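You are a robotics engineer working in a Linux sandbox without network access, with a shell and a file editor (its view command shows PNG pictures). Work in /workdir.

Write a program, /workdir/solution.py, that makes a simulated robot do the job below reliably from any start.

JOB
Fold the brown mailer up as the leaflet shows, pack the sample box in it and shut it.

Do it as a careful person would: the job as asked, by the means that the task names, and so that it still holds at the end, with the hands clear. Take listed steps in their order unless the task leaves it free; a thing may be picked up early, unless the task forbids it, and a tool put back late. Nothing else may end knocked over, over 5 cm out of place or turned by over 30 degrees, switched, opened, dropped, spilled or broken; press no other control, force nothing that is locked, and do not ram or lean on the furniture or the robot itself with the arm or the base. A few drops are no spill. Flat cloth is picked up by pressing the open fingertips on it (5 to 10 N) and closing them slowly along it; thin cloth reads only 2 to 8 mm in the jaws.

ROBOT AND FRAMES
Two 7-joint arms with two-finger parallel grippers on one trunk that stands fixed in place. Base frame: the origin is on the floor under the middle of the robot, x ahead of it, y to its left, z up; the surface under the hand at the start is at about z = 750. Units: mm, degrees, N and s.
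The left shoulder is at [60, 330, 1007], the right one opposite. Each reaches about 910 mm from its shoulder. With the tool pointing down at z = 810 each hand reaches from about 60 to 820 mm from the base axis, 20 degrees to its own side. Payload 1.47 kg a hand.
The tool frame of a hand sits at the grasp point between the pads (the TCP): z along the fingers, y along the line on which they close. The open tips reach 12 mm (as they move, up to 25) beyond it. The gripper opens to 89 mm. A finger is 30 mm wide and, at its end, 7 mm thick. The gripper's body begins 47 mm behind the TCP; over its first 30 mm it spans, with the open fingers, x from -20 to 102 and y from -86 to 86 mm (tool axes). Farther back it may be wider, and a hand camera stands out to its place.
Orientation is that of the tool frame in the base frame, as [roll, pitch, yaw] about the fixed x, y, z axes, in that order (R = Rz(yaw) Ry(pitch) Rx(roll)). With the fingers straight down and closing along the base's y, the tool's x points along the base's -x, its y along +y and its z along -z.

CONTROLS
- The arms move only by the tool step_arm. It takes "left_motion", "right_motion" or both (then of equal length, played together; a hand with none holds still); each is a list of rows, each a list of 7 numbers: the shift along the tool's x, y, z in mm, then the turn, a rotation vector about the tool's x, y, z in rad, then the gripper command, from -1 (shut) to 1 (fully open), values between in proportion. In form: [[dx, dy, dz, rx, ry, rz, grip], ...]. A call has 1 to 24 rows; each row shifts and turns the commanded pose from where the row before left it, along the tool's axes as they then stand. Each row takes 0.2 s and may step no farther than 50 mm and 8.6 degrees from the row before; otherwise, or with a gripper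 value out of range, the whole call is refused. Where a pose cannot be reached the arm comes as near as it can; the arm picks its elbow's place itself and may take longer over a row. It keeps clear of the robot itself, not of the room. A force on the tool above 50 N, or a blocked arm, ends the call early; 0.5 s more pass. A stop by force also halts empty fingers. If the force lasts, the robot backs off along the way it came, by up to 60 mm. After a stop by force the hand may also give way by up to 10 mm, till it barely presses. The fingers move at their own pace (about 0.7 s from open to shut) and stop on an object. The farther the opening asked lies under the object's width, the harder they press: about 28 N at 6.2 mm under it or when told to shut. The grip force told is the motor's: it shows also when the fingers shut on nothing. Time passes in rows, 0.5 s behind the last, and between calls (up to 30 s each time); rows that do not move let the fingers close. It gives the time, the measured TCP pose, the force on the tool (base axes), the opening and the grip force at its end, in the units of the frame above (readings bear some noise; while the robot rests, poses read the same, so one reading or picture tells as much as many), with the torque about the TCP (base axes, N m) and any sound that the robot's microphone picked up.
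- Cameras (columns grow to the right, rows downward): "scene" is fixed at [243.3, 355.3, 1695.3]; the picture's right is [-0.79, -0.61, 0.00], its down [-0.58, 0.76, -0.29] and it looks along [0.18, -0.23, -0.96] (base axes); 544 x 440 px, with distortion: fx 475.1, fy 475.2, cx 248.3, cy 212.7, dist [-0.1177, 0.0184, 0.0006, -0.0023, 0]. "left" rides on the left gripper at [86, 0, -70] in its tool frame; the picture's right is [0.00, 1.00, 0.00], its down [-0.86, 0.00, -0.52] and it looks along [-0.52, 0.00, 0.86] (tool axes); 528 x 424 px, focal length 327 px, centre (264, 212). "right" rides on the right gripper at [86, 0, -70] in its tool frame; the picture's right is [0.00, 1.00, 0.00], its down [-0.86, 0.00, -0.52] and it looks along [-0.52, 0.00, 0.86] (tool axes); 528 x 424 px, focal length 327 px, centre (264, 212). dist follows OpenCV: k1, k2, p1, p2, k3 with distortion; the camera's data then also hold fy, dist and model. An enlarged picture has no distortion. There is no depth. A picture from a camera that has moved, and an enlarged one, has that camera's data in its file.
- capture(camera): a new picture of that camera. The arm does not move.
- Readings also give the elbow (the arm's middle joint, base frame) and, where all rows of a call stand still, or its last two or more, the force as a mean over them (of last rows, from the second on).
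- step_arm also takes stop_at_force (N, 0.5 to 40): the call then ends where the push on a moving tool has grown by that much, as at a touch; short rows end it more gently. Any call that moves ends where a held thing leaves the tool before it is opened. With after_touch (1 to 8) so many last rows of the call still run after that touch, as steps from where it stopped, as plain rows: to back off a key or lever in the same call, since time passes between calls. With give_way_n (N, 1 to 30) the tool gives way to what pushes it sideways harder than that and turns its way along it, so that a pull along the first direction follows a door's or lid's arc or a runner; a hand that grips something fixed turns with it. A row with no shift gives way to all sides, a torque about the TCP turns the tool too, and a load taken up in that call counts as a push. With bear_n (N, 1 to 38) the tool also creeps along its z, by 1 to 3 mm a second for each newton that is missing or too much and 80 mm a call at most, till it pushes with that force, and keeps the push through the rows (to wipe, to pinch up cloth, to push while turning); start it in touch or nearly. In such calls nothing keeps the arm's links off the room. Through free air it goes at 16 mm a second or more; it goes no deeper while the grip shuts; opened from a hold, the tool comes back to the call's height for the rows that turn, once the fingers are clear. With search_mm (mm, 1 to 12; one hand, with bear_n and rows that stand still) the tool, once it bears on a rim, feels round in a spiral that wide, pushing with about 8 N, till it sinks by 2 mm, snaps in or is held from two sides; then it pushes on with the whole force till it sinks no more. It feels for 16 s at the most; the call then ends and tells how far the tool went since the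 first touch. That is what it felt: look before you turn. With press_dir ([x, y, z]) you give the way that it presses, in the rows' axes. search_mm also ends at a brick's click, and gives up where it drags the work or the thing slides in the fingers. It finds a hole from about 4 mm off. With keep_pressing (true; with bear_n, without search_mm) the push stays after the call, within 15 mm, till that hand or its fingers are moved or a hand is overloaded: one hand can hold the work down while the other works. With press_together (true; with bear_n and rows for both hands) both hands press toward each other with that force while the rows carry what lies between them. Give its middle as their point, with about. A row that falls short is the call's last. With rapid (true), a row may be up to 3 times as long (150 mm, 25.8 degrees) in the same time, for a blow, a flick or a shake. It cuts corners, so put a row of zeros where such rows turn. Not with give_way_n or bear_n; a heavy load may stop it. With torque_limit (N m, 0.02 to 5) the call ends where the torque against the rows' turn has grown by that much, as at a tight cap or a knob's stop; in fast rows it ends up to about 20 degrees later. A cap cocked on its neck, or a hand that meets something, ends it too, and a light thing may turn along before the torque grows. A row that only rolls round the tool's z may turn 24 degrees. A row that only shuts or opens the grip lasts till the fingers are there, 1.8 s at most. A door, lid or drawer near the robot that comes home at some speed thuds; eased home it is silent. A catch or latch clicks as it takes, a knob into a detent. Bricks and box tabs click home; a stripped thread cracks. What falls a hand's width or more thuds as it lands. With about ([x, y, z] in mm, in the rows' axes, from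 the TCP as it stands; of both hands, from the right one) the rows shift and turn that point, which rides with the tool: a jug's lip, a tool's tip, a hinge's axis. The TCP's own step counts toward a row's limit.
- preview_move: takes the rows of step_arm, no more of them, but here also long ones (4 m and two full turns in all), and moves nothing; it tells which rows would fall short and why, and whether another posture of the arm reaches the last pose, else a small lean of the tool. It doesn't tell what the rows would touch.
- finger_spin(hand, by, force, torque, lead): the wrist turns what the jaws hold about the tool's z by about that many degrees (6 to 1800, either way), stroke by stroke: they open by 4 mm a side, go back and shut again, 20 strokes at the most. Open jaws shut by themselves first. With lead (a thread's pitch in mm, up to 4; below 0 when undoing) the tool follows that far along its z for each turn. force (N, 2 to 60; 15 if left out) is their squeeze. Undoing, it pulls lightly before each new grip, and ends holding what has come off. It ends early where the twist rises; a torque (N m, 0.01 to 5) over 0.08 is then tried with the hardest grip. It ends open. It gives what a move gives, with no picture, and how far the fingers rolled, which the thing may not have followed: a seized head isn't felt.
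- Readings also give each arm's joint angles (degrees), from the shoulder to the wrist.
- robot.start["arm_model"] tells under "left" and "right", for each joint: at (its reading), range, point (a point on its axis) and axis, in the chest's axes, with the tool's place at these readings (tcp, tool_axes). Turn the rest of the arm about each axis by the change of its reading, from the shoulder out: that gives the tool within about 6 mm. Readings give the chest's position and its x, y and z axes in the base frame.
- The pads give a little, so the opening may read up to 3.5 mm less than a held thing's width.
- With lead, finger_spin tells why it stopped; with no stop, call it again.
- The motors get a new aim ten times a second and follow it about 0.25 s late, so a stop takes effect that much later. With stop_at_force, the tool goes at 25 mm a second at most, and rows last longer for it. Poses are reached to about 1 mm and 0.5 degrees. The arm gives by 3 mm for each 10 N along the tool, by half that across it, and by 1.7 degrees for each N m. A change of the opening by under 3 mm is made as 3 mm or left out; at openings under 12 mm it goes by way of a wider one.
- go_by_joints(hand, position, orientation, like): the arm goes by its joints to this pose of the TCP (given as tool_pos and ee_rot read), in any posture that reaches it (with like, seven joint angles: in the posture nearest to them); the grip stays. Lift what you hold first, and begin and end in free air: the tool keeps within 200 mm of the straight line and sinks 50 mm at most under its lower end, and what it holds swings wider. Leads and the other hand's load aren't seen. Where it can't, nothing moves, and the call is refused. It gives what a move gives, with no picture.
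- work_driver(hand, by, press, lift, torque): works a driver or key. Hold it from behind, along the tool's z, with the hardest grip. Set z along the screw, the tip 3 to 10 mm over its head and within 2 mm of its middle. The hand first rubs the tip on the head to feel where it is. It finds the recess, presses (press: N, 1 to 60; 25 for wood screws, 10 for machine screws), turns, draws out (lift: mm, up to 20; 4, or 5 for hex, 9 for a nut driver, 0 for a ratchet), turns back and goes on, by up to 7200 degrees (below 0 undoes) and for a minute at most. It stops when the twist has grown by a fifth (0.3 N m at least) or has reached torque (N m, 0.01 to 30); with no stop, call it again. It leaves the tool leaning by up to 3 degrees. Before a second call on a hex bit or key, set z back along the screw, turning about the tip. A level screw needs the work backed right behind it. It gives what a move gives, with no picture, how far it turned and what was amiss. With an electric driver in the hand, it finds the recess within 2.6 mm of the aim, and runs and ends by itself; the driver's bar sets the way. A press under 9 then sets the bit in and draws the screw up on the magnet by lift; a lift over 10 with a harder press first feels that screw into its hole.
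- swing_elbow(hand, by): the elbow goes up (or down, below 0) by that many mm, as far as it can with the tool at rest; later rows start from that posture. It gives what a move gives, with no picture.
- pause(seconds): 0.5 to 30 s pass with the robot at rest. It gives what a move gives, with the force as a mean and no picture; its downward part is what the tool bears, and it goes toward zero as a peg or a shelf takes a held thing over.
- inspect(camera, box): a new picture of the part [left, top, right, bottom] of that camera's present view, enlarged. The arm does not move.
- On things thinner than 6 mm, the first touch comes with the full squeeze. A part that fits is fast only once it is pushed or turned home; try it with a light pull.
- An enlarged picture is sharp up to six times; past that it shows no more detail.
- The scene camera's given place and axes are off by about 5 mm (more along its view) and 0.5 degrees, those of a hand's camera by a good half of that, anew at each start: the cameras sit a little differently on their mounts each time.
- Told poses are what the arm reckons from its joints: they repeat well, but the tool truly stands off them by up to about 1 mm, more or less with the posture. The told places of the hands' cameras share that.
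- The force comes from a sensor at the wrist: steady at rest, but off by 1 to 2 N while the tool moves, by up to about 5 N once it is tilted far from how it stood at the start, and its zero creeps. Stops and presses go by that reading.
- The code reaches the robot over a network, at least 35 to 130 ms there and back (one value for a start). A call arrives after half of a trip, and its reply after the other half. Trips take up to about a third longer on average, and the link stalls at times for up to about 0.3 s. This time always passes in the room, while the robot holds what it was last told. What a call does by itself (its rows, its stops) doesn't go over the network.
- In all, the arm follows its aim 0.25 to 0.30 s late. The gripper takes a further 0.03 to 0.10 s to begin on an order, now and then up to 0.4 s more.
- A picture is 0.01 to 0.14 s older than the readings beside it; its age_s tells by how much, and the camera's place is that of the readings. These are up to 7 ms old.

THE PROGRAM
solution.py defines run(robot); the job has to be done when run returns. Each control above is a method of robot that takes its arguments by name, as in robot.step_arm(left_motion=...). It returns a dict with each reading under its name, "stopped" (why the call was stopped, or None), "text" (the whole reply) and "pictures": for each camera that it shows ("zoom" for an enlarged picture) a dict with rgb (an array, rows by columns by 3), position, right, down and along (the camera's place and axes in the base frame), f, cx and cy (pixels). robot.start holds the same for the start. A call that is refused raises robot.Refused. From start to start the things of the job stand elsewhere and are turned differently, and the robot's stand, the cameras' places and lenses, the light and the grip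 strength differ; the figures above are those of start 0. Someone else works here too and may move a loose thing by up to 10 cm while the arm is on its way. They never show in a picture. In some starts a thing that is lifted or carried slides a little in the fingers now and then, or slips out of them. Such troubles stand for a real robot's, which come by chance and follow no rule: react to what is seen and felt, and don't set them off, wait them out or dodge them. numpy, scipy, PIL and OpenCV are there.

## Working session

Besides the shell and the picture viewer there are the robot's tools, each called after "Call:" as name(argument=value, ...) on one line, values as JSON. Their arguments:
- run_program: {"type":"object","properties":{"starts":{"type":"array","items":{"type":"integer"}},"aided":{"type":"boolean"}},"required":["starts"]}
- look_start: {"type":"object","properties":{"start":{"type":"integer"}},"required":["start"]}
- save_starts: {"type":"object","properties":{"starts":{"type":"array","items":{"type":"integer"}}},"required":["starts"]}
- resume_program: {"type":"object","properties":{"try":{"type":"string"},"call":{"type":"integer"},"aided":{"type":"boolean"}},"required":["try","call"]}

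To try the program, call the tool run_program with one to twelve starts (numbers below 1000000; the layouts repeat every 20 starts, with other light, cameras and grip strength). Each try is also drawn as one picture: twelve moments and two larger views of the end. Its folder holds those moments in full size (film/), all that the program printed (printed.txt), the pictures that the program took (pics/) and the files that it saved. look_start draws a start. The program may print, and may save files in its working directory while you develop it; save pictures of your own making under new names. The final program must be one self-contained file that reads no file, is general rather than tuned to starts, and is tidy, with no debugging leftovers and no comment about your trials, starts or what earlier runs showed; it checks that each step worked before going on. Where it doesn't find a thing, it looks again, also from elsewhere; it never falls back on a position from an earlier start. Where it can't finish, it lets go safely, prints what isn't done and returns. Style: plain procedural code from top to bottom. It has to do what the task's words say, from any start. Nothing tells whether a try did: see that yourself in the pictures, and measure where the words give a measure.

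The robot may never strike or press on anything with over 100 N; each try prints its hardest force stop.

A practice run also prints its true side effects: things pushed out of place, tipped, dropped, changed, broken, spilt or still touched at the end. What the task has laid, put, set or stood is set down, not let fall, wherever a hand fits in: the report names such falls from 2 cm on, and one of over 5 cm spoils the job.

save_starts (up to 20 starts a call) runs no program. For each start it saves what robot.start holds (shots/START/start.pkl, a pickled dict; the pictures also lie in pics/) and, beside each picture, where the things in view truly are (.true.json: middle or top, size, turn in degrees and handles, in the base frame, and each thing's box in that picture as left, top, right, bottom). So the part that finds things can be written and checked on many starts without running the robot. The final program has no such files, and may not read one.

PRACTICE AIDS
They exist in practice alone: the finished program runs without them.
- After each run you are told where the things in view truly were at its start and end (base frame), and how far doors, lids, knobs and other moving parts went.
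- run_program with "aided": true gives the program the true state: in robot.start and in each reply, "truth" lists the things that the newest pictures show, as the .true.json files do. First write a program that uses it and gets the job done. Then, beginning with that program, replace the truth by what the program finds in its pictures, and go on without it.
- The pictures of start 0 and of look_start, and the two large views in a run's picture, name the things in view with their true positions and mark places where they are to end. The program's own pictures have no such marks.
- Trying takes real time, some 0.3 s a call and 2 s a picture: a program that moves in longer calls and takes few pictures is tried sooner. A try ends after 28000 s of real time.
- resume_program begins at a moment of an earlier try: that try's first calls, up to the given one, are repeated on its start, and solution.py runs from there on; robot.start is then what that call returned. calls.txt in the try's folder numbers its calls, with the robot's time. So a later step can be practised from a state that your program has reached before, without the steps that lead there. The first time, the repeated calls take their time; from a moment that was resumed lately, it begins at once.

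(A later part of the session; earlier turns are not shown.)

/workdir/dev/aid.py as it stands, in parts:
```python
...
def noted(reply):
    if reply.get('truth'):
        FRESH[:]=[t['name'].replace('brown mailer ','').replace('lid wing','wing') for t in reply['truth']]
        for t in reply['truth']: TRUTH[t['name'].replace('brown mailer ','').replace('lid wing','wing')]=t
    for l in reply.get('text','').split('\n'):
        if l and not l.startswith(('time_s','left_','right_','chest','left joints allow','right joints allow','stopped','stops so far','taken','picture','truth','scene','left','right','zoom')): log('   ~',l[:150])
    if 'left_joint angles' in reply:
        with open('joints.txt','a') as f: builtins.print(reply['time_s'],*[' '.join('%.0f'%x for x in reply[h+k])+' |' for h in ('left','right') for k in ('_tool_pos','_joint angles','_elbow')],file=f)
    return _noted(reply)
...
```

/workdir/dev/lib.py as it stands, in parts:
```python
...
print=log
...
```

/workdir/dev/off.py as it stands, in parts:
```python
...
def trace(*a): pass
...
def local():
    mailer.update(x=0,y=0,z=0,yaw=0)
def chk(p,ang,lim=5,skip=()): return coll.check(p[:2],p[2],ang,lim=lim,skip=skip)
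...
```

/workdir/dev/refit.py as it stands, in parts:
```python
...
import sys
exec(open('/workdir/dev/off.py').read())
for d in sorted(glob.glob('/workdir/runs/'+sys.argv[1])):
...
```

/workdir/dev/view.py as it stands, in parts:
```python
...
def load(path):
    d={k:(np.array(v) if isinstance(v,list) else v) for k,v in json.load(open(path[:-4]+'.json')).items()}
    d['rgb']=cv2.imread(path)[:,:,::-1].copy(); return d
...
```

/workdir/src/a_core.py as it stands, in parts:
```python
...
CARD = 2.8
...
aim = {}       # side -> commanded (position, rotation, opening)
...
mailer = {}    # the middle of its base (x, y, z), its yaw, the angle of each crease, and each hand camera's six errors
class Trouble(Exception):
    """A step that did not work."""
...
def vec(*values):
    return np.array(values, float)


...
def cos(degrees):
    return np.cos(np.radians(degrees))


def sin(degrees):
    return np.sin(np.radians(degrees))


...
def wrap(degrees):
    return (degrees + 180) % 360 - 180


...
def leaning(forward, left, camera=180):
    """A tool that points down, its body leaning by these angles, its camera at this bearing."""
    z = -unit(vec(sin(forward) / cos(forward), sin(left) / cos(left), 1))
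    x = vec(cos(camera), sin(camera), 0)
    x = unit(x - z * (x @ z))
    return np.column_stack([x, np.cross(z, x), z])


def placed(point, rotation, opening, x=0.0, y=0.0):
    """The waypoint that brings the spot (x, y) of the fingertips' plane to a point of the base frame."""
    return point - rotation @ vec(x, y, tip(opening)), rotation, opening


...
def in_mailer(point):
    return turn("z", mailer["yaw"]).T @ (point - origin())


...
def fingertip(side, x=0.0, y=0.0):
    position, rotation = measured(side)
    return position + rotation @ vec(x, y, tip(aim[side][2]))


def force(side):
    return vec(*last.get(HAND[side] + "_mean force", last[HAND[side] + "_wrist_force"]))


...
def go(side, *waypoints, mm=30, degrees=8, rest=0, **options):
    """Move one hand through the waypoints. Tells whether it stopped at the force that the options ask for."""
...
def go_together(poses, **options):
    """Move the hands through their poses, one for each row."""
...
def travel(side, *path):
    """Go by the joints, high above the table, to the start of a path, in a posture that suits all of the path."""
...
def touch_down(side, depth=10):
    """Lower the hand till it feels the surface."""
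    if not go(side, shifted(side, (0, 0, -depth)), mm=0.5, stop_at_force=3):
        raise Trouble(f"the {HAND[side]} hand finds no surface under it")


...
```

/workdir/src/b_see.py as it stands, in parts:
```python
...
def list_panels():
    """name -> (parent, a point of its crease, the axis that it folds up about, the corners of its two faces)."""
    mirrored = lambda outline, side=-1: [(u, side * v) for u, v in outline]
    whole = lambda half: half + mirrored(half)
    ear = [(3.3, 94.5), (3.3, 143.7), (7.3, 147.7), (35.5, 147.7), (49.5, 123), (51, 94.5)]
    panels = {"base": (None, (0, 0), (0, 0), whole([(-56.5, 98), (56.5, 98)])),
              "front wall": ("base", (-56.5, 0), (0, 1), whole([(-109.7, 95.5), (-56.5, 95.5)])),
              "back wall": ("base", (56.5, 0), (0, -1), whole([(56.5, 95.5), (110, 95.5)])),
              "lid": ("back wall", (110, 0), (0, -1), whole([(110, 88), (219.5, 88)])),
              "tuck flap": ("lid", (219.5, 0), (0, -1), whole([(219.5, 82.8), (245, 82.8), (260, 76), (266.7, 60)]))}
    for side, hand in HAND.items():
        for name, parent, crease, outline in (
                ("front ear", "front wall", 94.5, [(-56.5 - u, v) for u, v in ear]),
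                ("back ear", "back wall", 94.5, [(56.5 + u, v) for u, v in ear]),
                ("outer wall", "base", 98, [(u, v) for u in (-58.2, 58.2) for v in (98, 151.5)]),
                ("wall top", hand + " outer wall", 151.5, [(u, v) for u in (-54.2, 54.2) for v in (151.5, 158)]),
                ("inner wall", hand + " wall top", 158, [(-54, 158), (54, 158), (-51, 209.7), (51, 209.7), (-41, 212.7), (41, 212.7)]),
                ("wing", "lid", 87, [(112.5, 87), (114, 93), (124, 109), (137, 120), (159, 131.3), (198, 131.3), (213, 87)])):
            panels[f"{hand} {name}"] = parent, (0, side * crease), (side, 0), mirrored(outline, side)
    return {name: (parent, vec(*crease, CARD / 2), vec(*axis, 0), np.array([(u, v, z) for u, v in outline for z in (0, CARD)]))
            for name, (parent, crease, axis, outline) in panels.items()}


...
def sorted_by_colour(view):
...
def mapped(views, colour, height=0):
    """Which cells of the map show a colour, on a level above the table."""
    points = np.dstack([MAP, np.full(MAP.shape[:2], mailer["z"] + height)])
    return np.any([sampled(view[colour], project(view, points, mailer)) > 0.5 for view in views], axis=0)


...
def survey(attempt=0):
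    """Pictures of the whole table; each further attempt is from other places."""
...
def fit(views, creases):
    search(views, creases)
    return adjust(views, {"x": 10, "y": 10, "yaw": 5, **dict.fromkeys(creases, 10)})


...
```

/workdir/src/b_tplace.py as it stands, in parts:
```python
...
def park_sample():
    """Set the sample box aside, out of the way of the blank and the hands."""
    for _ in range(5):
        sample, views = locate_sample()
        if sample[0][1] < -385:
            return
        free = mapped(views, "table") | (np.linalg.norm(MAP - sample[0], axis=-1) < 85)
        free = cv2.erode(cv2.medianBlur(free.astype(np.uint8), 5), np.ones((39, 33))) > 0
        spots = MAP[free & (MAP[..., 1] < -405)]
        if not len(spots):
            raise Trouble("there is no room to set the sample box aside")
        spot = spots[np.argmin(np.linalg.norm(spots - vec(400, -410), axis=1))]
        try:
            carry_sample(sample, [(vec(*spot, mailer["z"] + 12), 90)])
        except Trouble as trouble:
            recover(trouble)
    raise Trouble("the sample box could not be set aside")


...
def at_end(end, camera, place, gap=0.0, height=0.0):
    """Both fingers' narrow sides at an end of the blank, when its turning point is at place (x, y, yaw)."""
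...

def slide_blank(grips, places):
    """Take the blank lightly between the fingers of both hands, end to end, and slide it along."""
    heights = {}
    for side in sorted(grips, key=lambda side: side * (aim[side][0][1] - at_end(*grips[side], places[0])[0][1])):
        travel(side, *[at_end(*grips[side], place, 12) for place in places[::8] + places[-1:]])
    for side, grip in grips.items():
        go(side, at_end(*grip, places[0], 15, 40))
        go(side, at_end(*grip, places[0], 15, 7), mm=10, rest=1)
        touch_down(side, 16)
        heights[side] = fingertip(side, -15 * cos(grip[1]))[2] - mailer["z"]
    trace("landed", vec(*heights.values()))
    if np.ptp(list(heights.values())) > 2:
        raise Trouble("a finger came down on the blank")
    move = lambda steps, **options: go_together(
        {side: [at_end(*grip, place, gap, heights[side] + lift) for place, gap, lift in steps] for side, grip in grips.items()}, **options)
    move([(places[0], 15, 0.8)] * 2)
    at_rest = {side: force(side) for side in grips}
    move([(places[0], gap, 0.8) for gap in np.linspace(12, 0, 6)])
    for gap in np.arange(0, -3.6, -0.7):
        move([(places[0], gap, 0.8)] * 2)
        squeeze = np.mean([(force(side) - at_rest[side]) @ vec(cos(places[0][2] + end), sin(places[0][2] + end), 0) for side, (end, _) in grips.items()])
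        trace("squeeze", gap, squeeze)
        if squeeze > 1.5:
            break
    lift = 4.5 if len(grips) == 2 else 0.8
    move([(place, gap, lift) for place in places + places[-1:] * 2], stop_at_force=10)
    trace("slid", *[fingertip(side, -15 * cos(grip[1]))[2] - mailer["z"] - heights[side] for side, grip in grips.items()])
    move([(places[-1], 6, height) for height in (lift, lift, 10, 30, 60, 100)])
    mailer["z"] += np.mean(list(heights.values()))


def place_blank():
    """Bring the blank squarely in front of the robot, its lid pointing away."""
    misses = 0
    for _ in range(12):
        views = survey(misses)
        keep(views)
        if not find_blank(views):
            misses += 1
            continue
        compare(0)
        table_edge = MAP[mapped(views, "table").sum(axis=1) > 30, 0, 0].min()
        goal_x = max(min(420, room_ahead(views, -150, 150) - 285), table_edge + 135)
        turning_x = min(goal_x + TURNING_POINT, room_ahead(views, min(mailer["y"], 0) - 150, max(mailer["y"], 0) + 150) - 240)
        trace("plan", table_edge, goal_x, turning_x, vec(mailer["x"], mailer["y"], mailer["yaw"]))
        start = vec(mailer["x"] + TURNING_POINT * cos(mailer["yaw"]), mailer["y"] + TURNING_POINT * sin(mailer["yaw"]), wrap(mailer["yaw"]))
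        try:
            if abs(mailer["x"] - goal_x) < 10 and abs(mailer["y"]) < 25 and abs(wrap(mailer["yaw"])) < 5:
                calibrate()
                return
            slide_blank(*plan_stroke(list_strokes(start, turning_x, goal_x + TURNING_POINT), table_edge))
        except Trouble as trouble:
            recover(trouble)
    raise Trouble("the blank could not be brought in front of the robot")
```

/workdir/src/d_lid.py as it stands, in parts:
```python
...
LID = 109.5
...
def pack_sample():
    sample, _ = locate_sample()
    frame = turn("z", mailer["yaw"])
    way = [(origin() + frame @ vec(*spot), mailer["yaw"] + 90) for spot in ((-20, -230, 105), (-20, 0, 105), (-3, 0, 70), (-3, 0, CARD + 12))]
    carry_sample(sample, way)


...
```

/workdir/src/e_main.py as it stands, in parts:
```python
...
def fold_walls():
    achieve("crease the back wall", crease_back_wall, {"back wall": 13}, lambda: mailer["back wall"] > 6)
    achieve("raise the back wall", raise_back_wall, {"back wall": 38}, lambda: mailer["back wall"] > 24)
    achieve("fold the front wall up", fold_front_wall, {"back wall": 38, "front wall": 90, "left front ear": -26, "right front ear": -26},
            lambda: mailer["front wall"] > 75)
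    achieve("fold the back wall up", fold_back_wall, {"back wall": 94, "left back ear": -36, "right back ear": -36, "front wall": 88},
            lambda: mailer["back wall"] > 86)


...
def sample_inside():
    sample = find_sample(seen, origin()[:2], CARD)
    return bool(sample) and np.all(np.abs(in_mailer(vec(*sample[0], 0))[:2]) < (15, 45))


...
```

```bash
cd /workdir
for s in 23 24 26 27 36 38; do echo == $s; grep "slid\|landed\|creased\|look0[3-9].*B=\|recover\|carried" runs/061_start$s/log.txt | cut -c1-110 | awk '/B=/{n++} n<3'; done; sed -n 1,8p runs/061_start27/log.txt | cut -c1-150; awk '/STEP fold the front/{p=1} /STEP fold the back/{p=0} p' runs/061_start38/log.txt | cut -c1-150
```

```text
== 23
28s carried 51.1 d46,36,0,26||
76s landed [1.1 0.3] d-5,3,-0,0||R-0.3,-0.5,0.6
91s slid 4.1 5.2 d-53,-13,1,-26|rO=1 rW=1|L-0.1,3.1,-0.1 R-0.3,-3.2,-0.1
202s creased d2,-2,12,0 tilt13|F=1 B=14 lO=1|
214s look04 378 d-0.9,-0.1,-0.7,-0.9 B=14
== 24
26s carried 51.1 d49,116,0,30||
72s landed [ 0.  -0.1] d-2,3,-0,0||L-0.1,-0.3,0.9
90s slid 5.0 4.8 d-24,17,1,-1||
135s landed [0.1 0. ] d-1,3,1,0||
152s slid 4.3 4.5 d-66,-95,1,-29|rO=2|L-0.3,3.6,0.2 R-0.0,-3.4,0.0
261s creased d3,-0,16,1 tilt15|F=1 B=15 lO=1|
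272s look05 139 d-7.6,1.1,16.0,0.4 B=-2/15
== 26
33s carried 51.3 d-60,218,0,39||L0.9,-0.3,0.0
81s landed [0.3 0.5] d-1,0,0,0||
100s slid 5.1 4.3 d-128,-209,1,-4||
145s landed [0.3 0.4] d-2,3,1,-1||
161s slid 5.3 2.6 d7,27,-0,-36|lO=1 lW=1 lI=1|L-0.2,4.0,0.4 R0.2,-4.7,-0.1
269s creased d3,-1,12,-0 tilt13|B=13 lO=1 lW=1|L0.8,-1.0,0.2
280s look05 181 d-6.1,1.2,12.2,-2.0 B=-1/13
== 27
20s carried 44.0 d83,19,0,46||
20s recover the sample box is not in the fingers d83,19,0,46||
47s carried 51.2 d83,19,0,46||
92s landed [ 0.3 -0.4] d-4,4,0,0||R0.0,-0.6,0.9
112s slid 3.9 4.2 d-45,46,1,-3||
154s landed [0.2 0.2] d-4,5,1,-0||
165s slid 5.3 4.2 d-17,-5,1,-3||
212s landed [ 0.4 -0.3] d-3,4,1,0||R0.6,-0.6,0.8
228s slid 4.1 3.8 d-12,7,-0,-40|lO=1|L0.2,3.2,0.1 R0.5,-3.7,0.1
337s creased d3,-1,15,1 tilt15|F=1 B=14|R0.7,-0.7,-0.1
349s look06 167 d-7.6,0.4,14.7,-0.2 B=-2/14
== 36
26s carried 51.2 d93,147,0,-116||
70s landed [ 0.5 -0.5] d1,0,0,0||
93s slid 5.1 4.3 d11,-16,1,3||
136s landed [ 0.4 -0.3] d1,0,1,0||L-0.2,0.3,0.8
158s slid 5.8 3.8 d3,-0,1,2||
200s landed [ 0.3 -0.2] d1,1,1,-0||
221s slid 4.9 3.5 d31,-7,1,22||
262s landed [ 0.3 -0.2] d0,0,1,-0||
280s slid 4.6 4.8 d47,-24,1,30||
325s landed [ 0.2 -0.6] d0,-1,1,-1||
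339s slid 3.3 5.4 d33,-36,2,23 tilt1|B=1 Lid=1|L-2.5,2.1,-0.6 R2.4,-1.6,-0.6
384s landed [ 0.3 -0.2] d-0,-1,1,-0||R-0.4,0.4,0.9
398s slid 3.7 4.7 d10,-25,1,35|lO=1 rO=1|L0.0,2.4,-0.5 R-0.2,-1.8,-0.3
508s creased d3,-1,15,-0 tilt15|F=1 B=14 lO=1|L-0.3,0.1,-0.8
== 38
32s carried 51.2 d173,237,0,64||
85s landed [0.6 0.2] d-2,-0,0,0||
113s slid 3.5 5.7 d-131,45,1,-11||
163s landed [0.2 0. ] d-1,-1,1,-0||
182s slid 4.9 4.3 d-53,-35,-0,-7||
230s landed [ 0.3 -0.4] d-1,-2,-1,-0||R0.0,-0.2,1.2
245s slid 4.1 4.5 d-76,-71,0,-11||
293s landed [ 0.  -0.2] d-1,0,0,-0||
308s slid 5.0 3.3 d4,23,0,-26||
353s landed [ 0.1 -0.3] d-1,0,1,-0||R-0.5,-0.2,0.7
363s slid 4.5 4.0 d2,2,1,-9|lO=2|L-0.3,2.7,-0.1 R0.0,-2.9,0.2
477s creased d0,-0,8,1 tilt7|B=14 lO=1|
488s look08 381 d0.1,0.2,-0.3,-0.0 B=14
8s samples [(235.77289581298828, array([ 397.4, -196. ]), 138.01278686523438)] d83,19,0,46||
14s samples [(235.8491668701172, array([ 395.5, -199.6]), 138.36646270751953)] d83,19,0,46||
20s carried 44.0 d83,19,0,46||
20s recover the sample box is not in the fingers d83,19,0,46||
29s samples [(235.0757064819336, array([ 361.5, -133. ]), 140.19442749023438)] d83,19,0,46||
35s samples [(235.58648681640625, array([ 360.4, -137.2]), 139.3987045288086)] d83,19,0,46||
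47s carried 51.2 d83,19,0,46||
54s set down [ 388.1 -411.4  756.2] d83,19,0,46||
556s STEP fold the front wall up d-0,0,-0,-1||L-0.5,0.1,0.7 R-0.7,-0.5,-0.4
590s push -0.3 -0.9 [-13.   -1.2   6.6] d1,0,-0,0|B=42 lO=1|L-0.6,-1.2,23.4 R-13.4,-1.1,7.0
592s under [-8.1 -1.3  3.5] d2,0,-0,0|F=2 B=42|L-0.3,0.3,23.6 R-8.4,-1.1,3.9
596s 70 d4,-1,-0,2|B=41|L0.3,-0.1,23.4
626s over d4,-1,-0,2|B=41|L0.4,-0.1,23.4
643s look10 393 d0.3,0.2,-0.3,0.0 B=41
643s STEP fold the front wall up d0,0,-0,0||L-0.5,0.3,0.7 R-1.0,-0.3,-0.0
675s push -0.2 -0.1 [-10.4  -0.    3.7] d0,0,-0,0|B=41|L-1.7,1.4,22.8 R-10.7,-0.1,3.8
678s under [-6.6 -0.4  0.5] d1,0,-0,0|F=6 B=41|L-0.9,-0.3,22.3 R-6.8,-0.5,0.6
681s 70 d2,0,-0,1|F=64 B=41|L0.2,-0.6,21.8 R-6.8,-1.3,3.3
715s over d2,0,-0,1|F=153 B=41 lFE=-54 rFE=-54|L0.3,-0.2,21.8 R-0.2,-1.6,8.2
  ! stopped in row 5 (right hand): the held thing left the tool; the commanded pose is now the measured one
742s look11 452 d-0.3,0.8,-0.3,-0.2 F=90/91 B=41 lFE=-28/-29 rFE=-28/-29
```

```bash
cd /workdir; python - <<'E'
p='src/b_see.py'; s=open(p).read()
s=s.replace('''"base": (None, (0, 0), (0, 0), whole''','''"base": (None, (56.5, 0), (0, 1), whole''').replace('''"back wall": ("base", (56.5, 0)''','''"back wall": (None, (56.5, 0)''')
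open(p,'w').write(s)
p='src/e_main.py'; s=open(p).read()
s=s.replace('''crease_back_wall, {"back wall": 13}, lambda: mailer["back wall"] > 6)
''','''crease_back_wall, {"base": 7, "back wall": 7}, lambda: mailer["base"] + mailer["back wall"] > 6)
    mailer["base"] = 0    # it may rest on its lid now, but the next hold tips it back
''')
open(p,'w').write(s)
p='src/b_tplace.py'; s=open(p).read()
old=s[s.index('def slide_blank'):s.index('def place_blank')]
new='''def slide_blank(grips, places):
    """Take the blank lightly between the fingers of both hands, end to end, and slide it along."""
    height = lambda side: fingertip(side, -15 * cos(grips[side][1]))[2] - mailer["z"]
    for side in sorted(grips, key=lambda side: side * (aim[side][0][1] - at_end(*grips[side], places[0])[0][1])):
        travel(side, *[at_end(*grips[side], place, 12) for place in places[::8] + places[-1:]])
    for side, grip in grips.items():
        go(side, at_end(*grip, places[0], 15, 40))
        go(side, at_end(*grip, places[0], 15, 7), mm=10, rest=1)
        touch_down(side, 16)
    table = {side: height(side) for side in grips}
    trace("landed", vec(*table.values()))
    if np.ptp(list(table.values())) > 2:
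        raise Trouble("a finger came down on the blank")
    level = {side: table[side] + 1 for side in grips}

    def move(steps, lift=0, **options):
        go_together({side: [at_end(*grip, place, gap, level[side] + lift) for place, gap in steps + steps[-1:] * 2]
                     for side, grip in grips.items()}, **options)

    def squeeze(place):
        return np.mean([(force(side) - at_rest[side]) @ vec(cos(place[2] + end), sin(place[2] + end), 0) for side, (end, _) in grips.items()])

    move([(places[0], 15)])
    at_rest = {side: force(side) for side in grips}
    move([(places[0], gap) for gap in np.linspace(12, 0, 6)])
    gap = 0
    while len(grips) == 2 and squeeze(places[0]) < 1.5 and gap > -3.5:
        gap -= 0.7
        move([(places[0], gap)])
    for first in range(0, len(places), 6):
        stretch = places[first:first + 6]
        move([(place, gap) for place in stretch], stop_at_force=12)
        trace("slid", gap, squeeze(stretch[-1]), vec(*[height(side) - table[side] for side in grips]))
        for side in grips:
            table[side] += 0.5 * (force(side)[2] - at_rest[side][2] > 2)
            level[side] += 0.7 * (table[side] + 1.4 - height(side))
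        if len(grips) == 2:
            gap += np.clip(0.25 * (squeeze(stretch[-1]) - 3), -0.6, 0.6)
            if gap < -4.5:
                break
    move([(stretch[-1], 6)])
    for lift in (15, 55, 100):
        move([(stretch[-1], 6)], lift)
    mailer["z"] += np.mean(list(table.values()))


'''
s=s.replace(old,new)
open(p,'w').write(s)
exec(open('/workdir/dev/off.py').read())
for f in ('061_start24/look05','061_start26/look05','061_start27/look06','061_start23/look04','061_start38/look08'):
    L=pickle.load(open(f'/workdir/runs/{f}.pkl','rb')); V=[sorted_by_colour(v) for v in L['views']]; mailer.clear(); mailer.update(L['mailer']); t=L['truth']['brown mailer']
    E={"base":7,"back wall":7}; mailer.update(E); n=fit(V,E); print(f,n,in_mailer(vec(*t['centre'])),round(wrap(t['yaw']+90-mailer['yaw']),1),t['tilt'],round(mailer['base'],1),round(mailer['back wall'],1))
E
dev/mk <<'E'
park_sample(); place_blank()
E
```

```text
061_start24/look05 314 [ 0.7  1.1 17. ] 0.4 15 15.0 0.3
061_start26/look05 341 [ 0.6  0.6 13.2] -1.6 13 12.7 0.4
061_start27/look06 374 [ 1.4  0.2 15.7] -0.0 15 14.7 0.1
061_start23/look04 378 [-1.  -0.1  0.3] -0.9 0 -0.3 14.3
061_start38/look08 381 [0.1 0.2 0.7] -0.0 0 0.1 13.9
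```

Call:
run_program(starts=[36,38,27], aided=true)

```text
start 36: the program ran to its end; ended at 227 s after 125 calls; force stops 0; side effects: none; picture: runs/062_start36/film.png
truly, at the start (base frame, mm): brown mailer middle [513.0, 147.0, 751.0], turned 154.0 degrees; sample box middle [508.0, -210.0, 763.0], turned 102.0 degrees; brown mailer inside top [511.0, 143.0, 753.0], turned 154.0 degrees; brown mailer tuck flap middle [405.0, -70.0, 751.0], turned to -0.0 degrees (shut 90.0, open 0.0); brown mailer left lid wing middle [535.0, -49.0, 751.0], turned to 0.0 degrees (shut 90.0, open 0.0); brown mailer lid middle [440.0, 0.0, 751.0], turned to -0.0 degrees (shut 90.0, open 0.0); brown mailer back wall middle [476.0, 72.0, 751.0], turned to -0.0 degrees (shut 90.0, open 0.0); brown mailer left back ear middle [584.0, 21.0, 751.0], turned to 0.0 degrees (shut 90.0, open 0.0); brown mailer right lid wing middle [344.0, 45.0, 751.0], turned to 0.0 degrees (shut 90.0, open 0.0); brown mailer right wall top middle [374.0, 216.0, 751.0], turned to 0.0 degrees (shut 90.0, open 0.0); brown mailer right inner wall middle [348.0, 229.0, 751.0], turned to 0.0 degrees (shut 90.0, open 0.0); brown mailer right outer wall middle [401.0, 202.0, 751.0], turned to -0.0 degrees (shut 90.0, open 0.0); brown mailer right front ear middle [442.0, 273.0, 751.0], turned to -0.0 degrees (shut 90.0, open 0.0); brown mailer right back ear middle [369.0, 127.0, 751.0], turned to 0.0 degrees (shut 90.0, open 0.0); brown mailer left outer wall middle [625.0, 91.0, 751.0], turned to -0.0 degrees (shut 90.0, open 0.0); brown mailer front wall middle [550.0, 221.0, 751.0], turned to 0.0 degrees (shut 90.0, open 0.0)
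truly, at the end (base frame, mm): brown mailer middle [431.0, 0.0, 752.0], turned -90.0 degrees; sample box middle [381.0, -407.0, 763.0], turned 90.0 degrees; brown mailer inside top [435.0, 0.0, 753.0], turned -90.0 degrees; brown mailer right inner wall middle [431.0, -184.0, 752.0], turned to 0.3 degrees (shut 90.0, open 0.0); brown mailer left inner wall middle [431.0, 184.0, 752.0], turned to 0.2 degrees (shut 90.0, open 0.0); brown mailer right wall top middle [431.0, -155.0, 752.0], turned to 0.4 degrees (shut 90.0, open 0.0); brown mailer left wall top middle [431.0, 155.0, 752.0], turned to 0.3 degrees (shut 90.0, open 0.0); brown mailer right front ear middle [349.0, -120.0, 752.0], turned to 0.0 degrees (shut 90.0, open 0.0); brown mailer left front ear middle [350.0, 120.0, 752.0], turned to 0.1 degrees (shut 90.0, open 0.0); brown mailer right outer wall middle [431.0, -125.0, 752.0], turned to 0.4 degrees (shut 90.0, open 0.0); brown mailer left outer wall middle [431.0, 125.0, 752.0], turned to 0.3 degrees (shut 90.0, open 0.0); brown mailer right back ear middle [513.0, -120.0, 752.0], turned to 0.1 degrees (shut 90.0, open 0.0); brown mailer left back ear middle [513.0, 119.0, 752.0], turned to 0.2 degrees (shut 90.0, open 0.0); brown mailer front wall middle [348.0, 0.0, 752.0], turned to 0.1 degrees (shut 90.0, open 0.0); brown mailer back wall middle [514.0, 0.0, 752.0], turned to -0.0 degrees (shut 90.0, open 0.0); brown mailer right lid wing middle [597.0, -107.0, 752.0], turned to 0.0 degrees (shut 90.0, open 0.0)
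truly, parts that move: brown mailer tuck flap turns from 90 (shut) to 0 (open) degrees: -0 at the start, -0.1 to -0 on the way, -0 at the end; brown mailer left lid wing turns from 90 (shut) to 0 (open) degrees: 0 at the start, 0 to 0 on the way, 0 at the end; brown mailer lid turns from 90 (shut) to 0 (open) degrees: -0 at the start, -0 to 0.5 on the way, 0 at the end; brown mailer back wall turns from 90 (shut) to 0 (open) degrees: -0 at the start, -0 to 0.4 on the way, -0 at the end; brown mailer left back ear turns from 90 (shut) to 0 (open) degrees: 0 at the start, 0 to 0.2 on the way, 0.2 at the end; brown mailer right lid wing turns from 90 (shut) to 0 (open) degrees: 0 at the start, 0 to 0 on the way, 0 at the end; brown mailer right wall top turns from 90 (shut) to 0 (open) degrees: 0 at the start, 0 to 0.4 on the way, 0.4 at the end; brown mailer right inner wall turns from 90 (shut) to 0 (open) degrees: 0 at the start, 0 to 0.3 on the way, 0.3 at the end

start 38: the program ran to its end; ended at 257 s after 128 calls; force stops 0; side effects: none; picture: runs/062_start38/film.png
truly, at the start (base frame, mm): brown mailer middle [593.0, 237.0, 751.0], turned -26.0 degrees; sample box middle [523.0, -159.0, 763.0], turned -91.0 degrees; brown mailer inside top [595.0, 241.0, 753.0], turned -26.0 degrees; brown mailer left inner wall middle [428.0, 319.0, 751.0], turned to 0.0 degrees (shut 90.0, open 0.0); brown mailer left wall top middle [455.0, 306.0, 751.0], turned to 0.0 degrees (shut 90.0, open 0.0); brown mailer left outer wall middle [481.0, 293.0, 751.0], turned to -0.0 degrees (shut 90.0, open 0.0); brown mailer left back ear middle [523.0, 364.0, 751.0], turned to 0.0 degrees (shut 90.0, open 0.0); brown mailer left front ear middle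 [450.0, 217.0, 751.0], turned to -0.0 degrees (shut 90.0, open 0.0); brown mailer left lid wing middle [572.0, 433.0, 751.0], turned to 0.0 degrees (shut 90.0, open 0.0); brown mailer back wall middle [630.0, 312.0, 751.0], turned to -0.0 degrees (shut 90.0, open 0.0); brown mailer front wall middle [557.0, 163.0, 751.0], turned to 0.0 degrees (shut 90.0, open 0.0); brown mailer lid middle [667.0, 384.0, 751.0], turned to -0.0 degrees (shut 90.0, open 0.0); brown mailer tuck flap middle [701.0, 454.0, 751.0], turned to -0.0 degrees (shut 90.0, open 0.0)
truly, at the end (base frame, mm): brown mailer middle [484.0, 0.0, 752.0], turned -90.0 degrees; sample box middle [651.0, -404.0, 763.0], turned -90.0 degrees; brown mailer inside top [488.0, 0.0, 753.0], turned -90.0 degrees; brown mailer right inner wall middle [484.0, -184.0, 752.0], turned to 0.2 degrees (shut 90.0, open 0.0); brown mailer left inner wall middle [485.0, 184.0, 752.0], turned to 0.4 degrees (shut 90.0, open 0.0); brown mailer right wall top middle [484.0, -155.0, 752.0], turned to 0.1 degrees (shut 90.0, open 0.0); brown mailer left wall top middle [485.0, 155.0, 752.0], turned to 0.5 degrees (shut 90.0, open 0.0); brown mailer left front ear middle [403.0, 120.0, 752.0], turned to 0.2 degrees (shut 90.0, open 0.0); brown mailer right front ear middle [402.0, -120.0, 752.0], turned to 0.0 degrees (shut 90.0, open 0.0); brown mailer right outer wall middle [484.0, -125.0, 752.0], turned to 0.5 degrees (shut 90.0, open 0.0); brown mailer left outer wall middle [485.0, 125.0, 752.0], turned to 0.3 degrees (shut 90.0, open 0.0); brown mailer right back ear middle [566.0, -120.0, 752.0], turned to 0.1 degrees (shut 90.0, open 0.0); brown mailer left back ear middle [566.0, 119.0, 752.0], turned to 0.2 degrees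 (shut 90.0, open 0.0); brown mailer front wall middle [402.0, 0.0, 752.0], turned to 0.0 degrees (shut 90.0, open 0.0); brown mailer back wall middle [567.0, 0.0, 751.0], turned to -0.0 degrees (shut 90.0, open 0.0); brown mailer right lid wing middle [650.0, -107.0, 752.0], turned to 0.0 degrees (shut 90.0, open 0.0)
truly, parts that move: brown mailer left inner wall turns from 90 (shut) to 0 (open) degrees: 0 at the start, 0 to 0.4 on the way, 0.4 at the end; brown mailer left wall top turns from 90 (shut) to 0 (open) degrees: 0 at the start, 0 to 0.5 on the way, 0.5 at the end; brown mailer left outer wall turns from 90 (shut) to 0 (open) degrees: -0 at the start, -0 to 0.5 on the way, 0.3 at the end; brown mailer left back ear turns from 90 (shut) to 0 (open) degrees: 0 at the start, 0 to 0.2 on the way, 0.2 at the end; brown mailer left front ear turns from 90 (shut) to 0 (open) degrees: -0 at the start, -0 to 0.2 on the way, 0.2 at the end; brown mailer left lid wing turns from 90 (shut) to 0 (open) degrees: 0 at the start, 0 to 0.1 on the way, 0.1 at the end; brown mailer back wall turns from 90 (shut) to 0 (open) degrees: -0 at the start, -0 to 0.3 on the way, -0 at the end; brown mailer front wall turns from 90 (shut) to 0 (open) degrees: 0 at the start, 0 to 0 on the way, 0 at the end

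start 27: the program ran to its end; ended at 152 s after 90 calls; force stops 0; side effects: none; picture: runs/062_start27/film.png
truly, at the start (base frame, mm): brown mailer middle [503.0, 19.0, 751.0], turned -44.0 degrees; sample box middle [392.0, -195.0, 763.0], turned -42.0 degrees; brown mailer inside top [506.0, 22.0, 753.0], turned -44.0 degrees; brown mailer left wall top middle [393.0, 128.0, 751.0], turned to 0.0 degrees (shut 90.0, open 0.0); brown mailer left outer wall middle [414.0, 107.0, 751.0], turned to -0.0 degrees (shut 90.0, open 0.0); brown mailer left inner wall middle [372.0, 148.0, 751.0], turned to 0.0 degrees (shut 90.0, open 0.0); brown mailer left front ear middle [361.0, 45.0, 751.0], turned to -0.0 degrees (shut 90.0, open 0.0); brown mailer right front ear middle [532.0, -123.0, 751.0], turned to -0.0 degrees (shut 90.0, open 0.0); brown mailer left back ear middle [475.0, 161.0, 751.0], turned to 0.0 degrees (shut 90.0, open 0.0); brown mailer front wall middle [445.0, -40.0, 751.0], turned to 0.0 degrees (shut 90.0, open 0.0); brown mailer back wall middle [562.0, 79.0, 751.0], turned to -0.0 degrees (shut 90.0, open 0.0); brown mailer right outer wall middle [593.0, -68.0, 751.0], turned to -0.0 degrees (shut 90.0, open 0.0); brown mailer left lid wing middle [544.0, 212.0, 751.0], turned to 0.0 degrees (shut 90.0, open 0.0); brown mailer right wall top middle [614.0, -89.0, 751.0], turned to 0.0 degrees (shut 90.0, open 0.0); brown mailer right inner wall middle [635.0, -110.0, 751.0], turned to 0.0 degrees (shut 90.0, open 0.0); brown mailer lid middle [619.0, 137.0, 751.0], turned to -0.0 degrees (shut 90.0, open 0.0)
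truly, at the end (base frame, mm): brown mailer middle [434.0, 0.0, 751.0], turned -90.0 degrees; sample box middle [392.0, -403.0, 763.0], turned -90.0 degrees; brown mailer inside top [438.0, 0.0, 753.0], turned -90.0 degrees; brown mailer right inner wall middle [435.0, -184.0, 752.0], turned to 0.3 degrees (shut 90.0, open 0.0); brown mailer left inner wall middle [433.0, 184.0, 752.0], turned to -0.1 degrees (shut 90.0, open 0.0); brown mailer right wall top middle [434.0, -155.0, 752.0], turned to 0.4 degrees (shut 90.0, open 0.0); brown mailer left wall top middle [433.0, 155.0, 752.0], turned to 0.0 degrees (shut 90.0, open 0.0); brown mailer right front ear middle [353.0, -120.0, 752.0], turned to 0.0 degrees (shut 90.0, open 0.0); brown mailer left front ear middle [351.0, 120.0, 752.0], turned to 0.0 degrees (shut 90.0, open 0.0); brown mailer right outer wall middle [434.0, -125.0, 752.0], turned to 0.2 degrees (shut 90.0, open 0.0); brown mailer left outer wall middle [433.0, 125.0, 752.0], turned to 0.4 degrees (shut 90.0, open 0.0); brown mailer left back ear middle [515.0, 120.0, 752.0], turned to 0.0 degrees (shut 90.0, open 0.0); brown mailer right back ear middle [516.0, -119.0, 752.0], turned to 0.0 degrees (shut 90.0, open 0.0); brown mailer front wall middle [351.0, 0.0, 752.0], turned to 0.0 degrees (shut 90.0, open 0.0); brown mailer back wall middle [517.0, 1.0, 751.0], turned to -0.0 degrees (shut 90.0, open 0.0); brown mailer left lid wing middle [599.0, 107.0, 752.0], turned to 0.0 degrees (shut 90.0, open 0.0)
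truly, parts that move: brown mailer left wall top turns from 90 (shut) to 0 (open) degrees: 0 at the start, 0 to 0.4 on the way, 0 at the end; brown mailer left outer wall turns from 90 (shut) to 0 (open) degrees: -0 at the start, -0 to 0.6 on the way, 0.4 at the end; brown mailer left inner wall turns from 90 (shut) to 0 (open) degrees: 0 at the start, -0.1 to 0.3 on the way, -0.1 at the end; brown mailer left front ear turns from 90 (shut) to 0 (open) degrees: -0 at the start, -0 to -0 on the way, 0 at the end; brown mailer right front ear turns from 90 (shut) to 0 (open) degrees: -0 at the start, -0 to -0 on the way, 0 at the end; brown mailer left back ear turns from 90 (shut) to 0 (open) degrees: 0 at the start, 0 to 0 on the way, 0 at the end; brown mailer front wall turns from 90 (shut) to 0 (open) degrees: 0 at the start, 0 to 0 on the way, 0 at the end; brown mailer back wall turns from 90 (shut) to 0 (open) degrees: -0 at the start, -0 to -0 on the way, -0 at the end
```

```bash
cd /workdir; for s in 36 38 27; do echo == $s; grep "slid\|plan\|recover\|TROUB" runs/062_start$s/log.txt | sed 's/ d.*|/ /' | cut -c1-80; done
```

```text
== 36
44s plan 296.0 431.0 476.0 [ 513.4  147.6 -116.2] 
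77s slid -1.4 3.4 [ 1.9 -0. ] L1.8,3.2,0.3 R-0.9,-3.1,0.5
80s slid -1.3 3.3 [0.7 1.4] L1.3,3.3,0.4 R-1.4,-2.9,-0.2
82s slid -1.2 3.2 [2.  1.2] L0.9,3.4,-0.0 R-0.8,-2.9,-0.1
84s slid -1.2 3.2 [2.  1.5] L0.2,3.4,-0.0 R-0.2,-3.1,-0.3
86s slid -1.1 3.2 [1.9 1.6] L-0.1,3.4,-0.1 R0.1,-3.1,-0.3
89s slid -1.1 3.5 [1.4 1.3] L-0.1,3.8,-0.0 R0.3,-3.3,-0.2
91s slid -1.0 3.1 [1.3 0.7] L-0.4,3.4,0.1 R0.4,-3.0,0.0
93s slid -1.0 2.8 [1.3 1.7] L-0.9,2.9,0.0 R0.9,-2.6,-0.2
95s slid -1.0 3.1 [1.6 1.4] L-1.4,2.9,-0.0 R1.4,-2.7,-0.2
98s slid -1.0 2.8 [1.3 2.2] L-1.6,2.5,0.1 R1.5,-2.2,-0.2
100s slid -1.0 2.7 [1.1 1.3] L-2.1,2.0,0.1 R2.1,-1.7,-0.1
102s slid -1.1 3.3 [1.  1.7] L-2.7,2.3,0.2 R2.6,-1.8,-0.3
104s slid -1.0 2.9 [1.7 1.7] L-2.5,1.6,0.0 R2.4,-1.5,-0.2
124s plan 296.0 431.0 476.0 [441.   27.8 -34.5] 
158s slid -0.7 2.5 [0.7 1.2] L1.2,2.4,-0.0 R-1.2,-2.2,-0.2
160s slid -0.8 1.7 [0.9 1.5] L0.7,1.9,-0.1 R-0.6,-1.5,0.1
163s slid -1.1 3.0 [0.8 1.2] L0.8,3.2,-0.1 R-0.8,-2.7,-0.4
165s slid -1.1 2.4 [1.1 1.7] L0.5,2.7,-0.1 R-0.5,-2.3,-0.1
167s slid -1.3 3.0 [1.2 1.4] L0.1,3.3,-0.1 R-0.1,-2.9,-0.1
169s slid -1.3 3.0 [0.9 1.4] L0.5,3.2,-0.1 R-0.5,-3.0,-0.2
188s plan 296.0 431.0 476.0 [431.7   1.    0.3] 
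== 38
52s plan 348.0 483.0 528.0 [593.5 238.7  63.6] 
92s slid -1.4 3.0 [1.9 0.6] L1.1,2.4,-0.1 R-1.0,-3.0,-0.2
94s slid -1.4 2.8 [1.1 1.2] L1.1,2.3,0.1 R-1.2,-2.7,-0.3
97s slid -1.4 3.1 [1.6 1. ] L1.2,2.5,-0.1 R-1.1,-3.1,-0.1
99s slid -1.4 3.2 [0.9 1.4] L1.4,2.4,0.2 R-1.5,-3.2,-0.1
102s slid -1.4 3.6 [1.4 1.4] L1.6,2.8,0.1 R-1.7,-3.5,-0.2
104s slid -1.2 3.1 [1.2 1.6] L1.5,2.2,0.1 R-1.7,-2.9,-0.2
107s slid -1.2 3.2 [1.1 2.3] L1.7,2.5,0.1 R-1.9,-2.7,-0.1
109s slid -1.1 2.4 [1.5 1. ] L1.3,1.6,-0.0 R-1.3,-2.2,-0.2
112s slid -1.3 3.4 [1.1 1.9] L2.3,2.0,-0.1 R-2.5,-2.7,-0.1
114s slid -1.2 3.3 [1.3 1. ] L2.3,2.0,-0.1 R-2.4,-2.4,-0.1
117s slid -1.1 3.4 [1.5 1.1] L2.5,1.9,-0.0 R-2.5,-2.3,-0.2
119s slid -1.0 2.7 [1.8 1.8] L2.0,1.3,-0.3 R-2.3,-1.9,-0.1
122s slid -1.1 3.6 [1.4 1.5] L3.1,1.5,0.2 R-3.0,-2.2,-0.1
124s slid -0.9 3.3 [1.2 1.4] L2.3,1.6,-0.0 R-3.1,-1.9,0.0
149s plan 348.0 483.0 528.0 [490.7 -25.7  35. ] 
186s slid -2.1 3.7 [0.6 1.2] L-2.6,2.3,0.1 R2.5,-3.0,-0.3
189s slid -1.9 3.1 [1.8 0.6] L-2.0,2.3,0.0 R1.3,-2.7,-0.0
191s slid -1.9 3.3 [2.3 0.5] L-1.1,2.6,-0.0 R1.1,-3.2,0.0
193s slid -1.8 3.2 [1.6 1.2] L-1.4,2.6,-0.1 R0.8,-3.0,-0.1
195s slid -1.8 2.9 [1.5 1.7] L-0.6,2.6,-0.2 R0.4,-2.8,-0.1
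197s slid -1.8 3.6 [1.9 0.6] L-0.3,3.2,-0.1 R0.2,-3.5,0.1
218s plan 348.0 483.0 528.0 [484.6   0.2  -0.1] 
== 27
44s plan 300.0 435.0 480.0 [508.6  18.6  45.7] 
78s slid -1.4 2.8 [0.9 0.9] L-1.9,2.0,0.1 R2.7,-2.2,0.1
80s slid -1.4 2.6 [1.2 0.4] L-2.0,1.8,0.2 R2.4,-1.8,-0.0
82s slid -1.5 3.0 [1.4 1.5] L-2.0,2.2,0.2 R2.6,-2.3,0.0
85s slid -1.5 3.0 [2.2 1.3] L-1.9,2.5,0.2 R2.2,-2.6,0.0
87s slid -1.5 3.3 [1.1 0.8] L-1.6,3.0,0.2 R1.6,-3.3,0.1
89s slid -1.5 3.4 [1.2 1.5] L-1.2,3.2,0.2 R1.5,-3.4,0.1
92s slid -1.4 2.5 [1.2 1.9] L-0.9,2.5,0.2 R0.8,-2.4,-0.1
94s slid -1.5 3.1 [1.5 1.3] L-0.5,3.3,0.2 R0.8,-3.1,0.2
96s slid -1.5 2.2 [1.  1.6] L-0.0,2.3,0.2 R0.6,-2.3,0.0
97s slid -1.7 2.5 [1.  1.6] L-0.0,2.5,0.2 R0.6,-2.8,0.1
114s plan 300.0 435.0 480.0 [436.9  -0.2   0.4] 
```

```bash
cd /workdir; python - <<'E'
p='src/b_tplace.py'; s=open(p).read()
s=s.replace('''        free = mapped(views, "table") |''','''        free = mapped(views + survey(1), "table") |''')
s=s.replace('''            if gap < -4.5:
                break
''','''            if gap < -4.5:
                raise Trouble("the blank is not between the fingers")
''')
s=s.replace('''        trace("slid", gap, squeeze(stretch[-1]), vec(*[height(side) - table[side] for side in grips]))
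''','')
s=s.replace('''    move([(stretch[-1], 6)])
    for lift in (15, 55, 100):
        move([(stretch[-1], 6)], lift)
''','''    trace("slid", gap)
    for lift in (0, 15, 55, 100):
        move([(places[-1], 6)], lift)
''')
open(p,'w').write(s)
p='src/d_lid.py'; s=open(p).read()
s=s.replace("((-20, -230, 105), (-20, 0, 105), (-3, 0, 70), (-3, 0, CARD + 12))","((-35, -190, 15), (-35, -190, 75), (-35, 0, 75), (-3, 0, 70), (-3, 0, CARD + 12))")
open(p,'w').write(s)
p='src/e_main.py'; s=open(p).read()
s=s.replace("< (15, 45))","< (15, 38))")
open(p,'w').write(s)
exec(open('/workdir/dev/off.py').read())
local()
import inspect; print(inspect.signature(coll.check)); print(open('/workdir/dev/coll.py').read()[:900])
E
```

```text
(ps, w, ang, lim=6, skip=())
import sys; sys.path.insert(0,'/workdir/dev')
from lib import *
import builtins; print=builtins.print
def mir(p): return [(u,-v) for u,v in p][::-1]
def sym(p): return p+mir(p)
PAN={'base':(None,None,sym([(-56.5,98),(56.5,98)])),
 'F':('base',('u',-56.5,1),sym([(-109.7,95.5),(-56.5,95.5)])),
 'B':('base',('u',56.5,-1),sym([(56.5,95.5),(110,95.5)])),
 'Lid':('B',('u',110,-1),sym([(110,88),(219.5,88)])),
 'T':('Lid',('u',219.5,-1),sym([(219.5,82.8),(245,82.8),(260,76),(266.7,60)]))}
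ear=[(3.3,94.5),(3.3,143.7),(7.3,147.7),(35.5,147.7),(49.5,123),(51,94.5)]
for s,c in ((1,'l'),(-1,'r')):
    f=(lambda p:p) if s>0 else mir
    PAN[c+'FE']=('F',('v',94.5*s,s),f([(-56.5-a,v) for a,v in ear]))
    PAN[c+'BE']=('B',('v',94.5*s,s),f([(56.5+a,v) for a,v in ear]))
    PAN[c+'O']=('base',('v',98*s,s),f([(-58.2,98),(-58.2,151.5),(58.2,151.5),(58.2,98)]))
    PAN[c+'W']=(c+'O',('v',151.5*s,s),f([(-54.
```

```bash
cd /workdir; python - <<'E'
exec(open('/workdir/dev/off.py').read())
local()
A=dict(F=90,B=90,Lid=-36,T=62,lG=97,rG=97)
for c in 'lr': A.update({c+'O':90,c+'W':90,c+'I':90,c+'FE':90,c+'BE':90})
for lid in (-36,-22):
  A['Lid']=lid
  for spot in [(-35,v,75) for v in (-190,-130,-100,-84,-60,-30,0)]+[(-3,0,70),(-3,0,40),(-3,0,CARD)]:
    p=placed(vec(*spot)+vec(0,0,10),leaning(0,0,90),52); print(lid,spot,chk(p,A,lim=16))
E
echo "do_job()" | dev/mk
```

```text
-36 (-35, -190, 75) 
-36 (-35, -130, 75) 
-36 (-35, -100, 75) 
-36 (-35, -84, 75) 
-36 (-35, -60, 75) 
-36 (-35, -30, 75) 
-36 (-35, 0, 75) 
-36 (-3, 0, 70) 
-36 (-3, 0, 40) back-/F:13
-36 (-3, 0, 2.8) knuck+/Lid:6 link-/F:6 link+/Lid:8 pad+/base:10 pad-/base:10 link+/B:10 knuck-/F:12 back-/F:13 knuck+/B:13
-22 (-35, -190, 75) 
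-22 (-35, -130, 75) 
-22 (-35, -100, 75) knuck+/rG:16
-22 (-35, -84, 75) knuck+/rG:12
-22 (-35, -60, 75) 
-22 (-35, -30, 75) 
-22 (-35, 0, 75) 
-22 (-3, 0, 70) 
-22 (-3, 0, 40) knuck+/Lid:12 back-/F:13
-22 (-3, 0, 2.8) knuck+/Lid:-1 link+/Lid:5 link-/F:6 pad+/base:10 pad-/base:10 link+/B:10 knuck-/F:12 back-/F:13 knuck+/B:13 body/Lid:16
```

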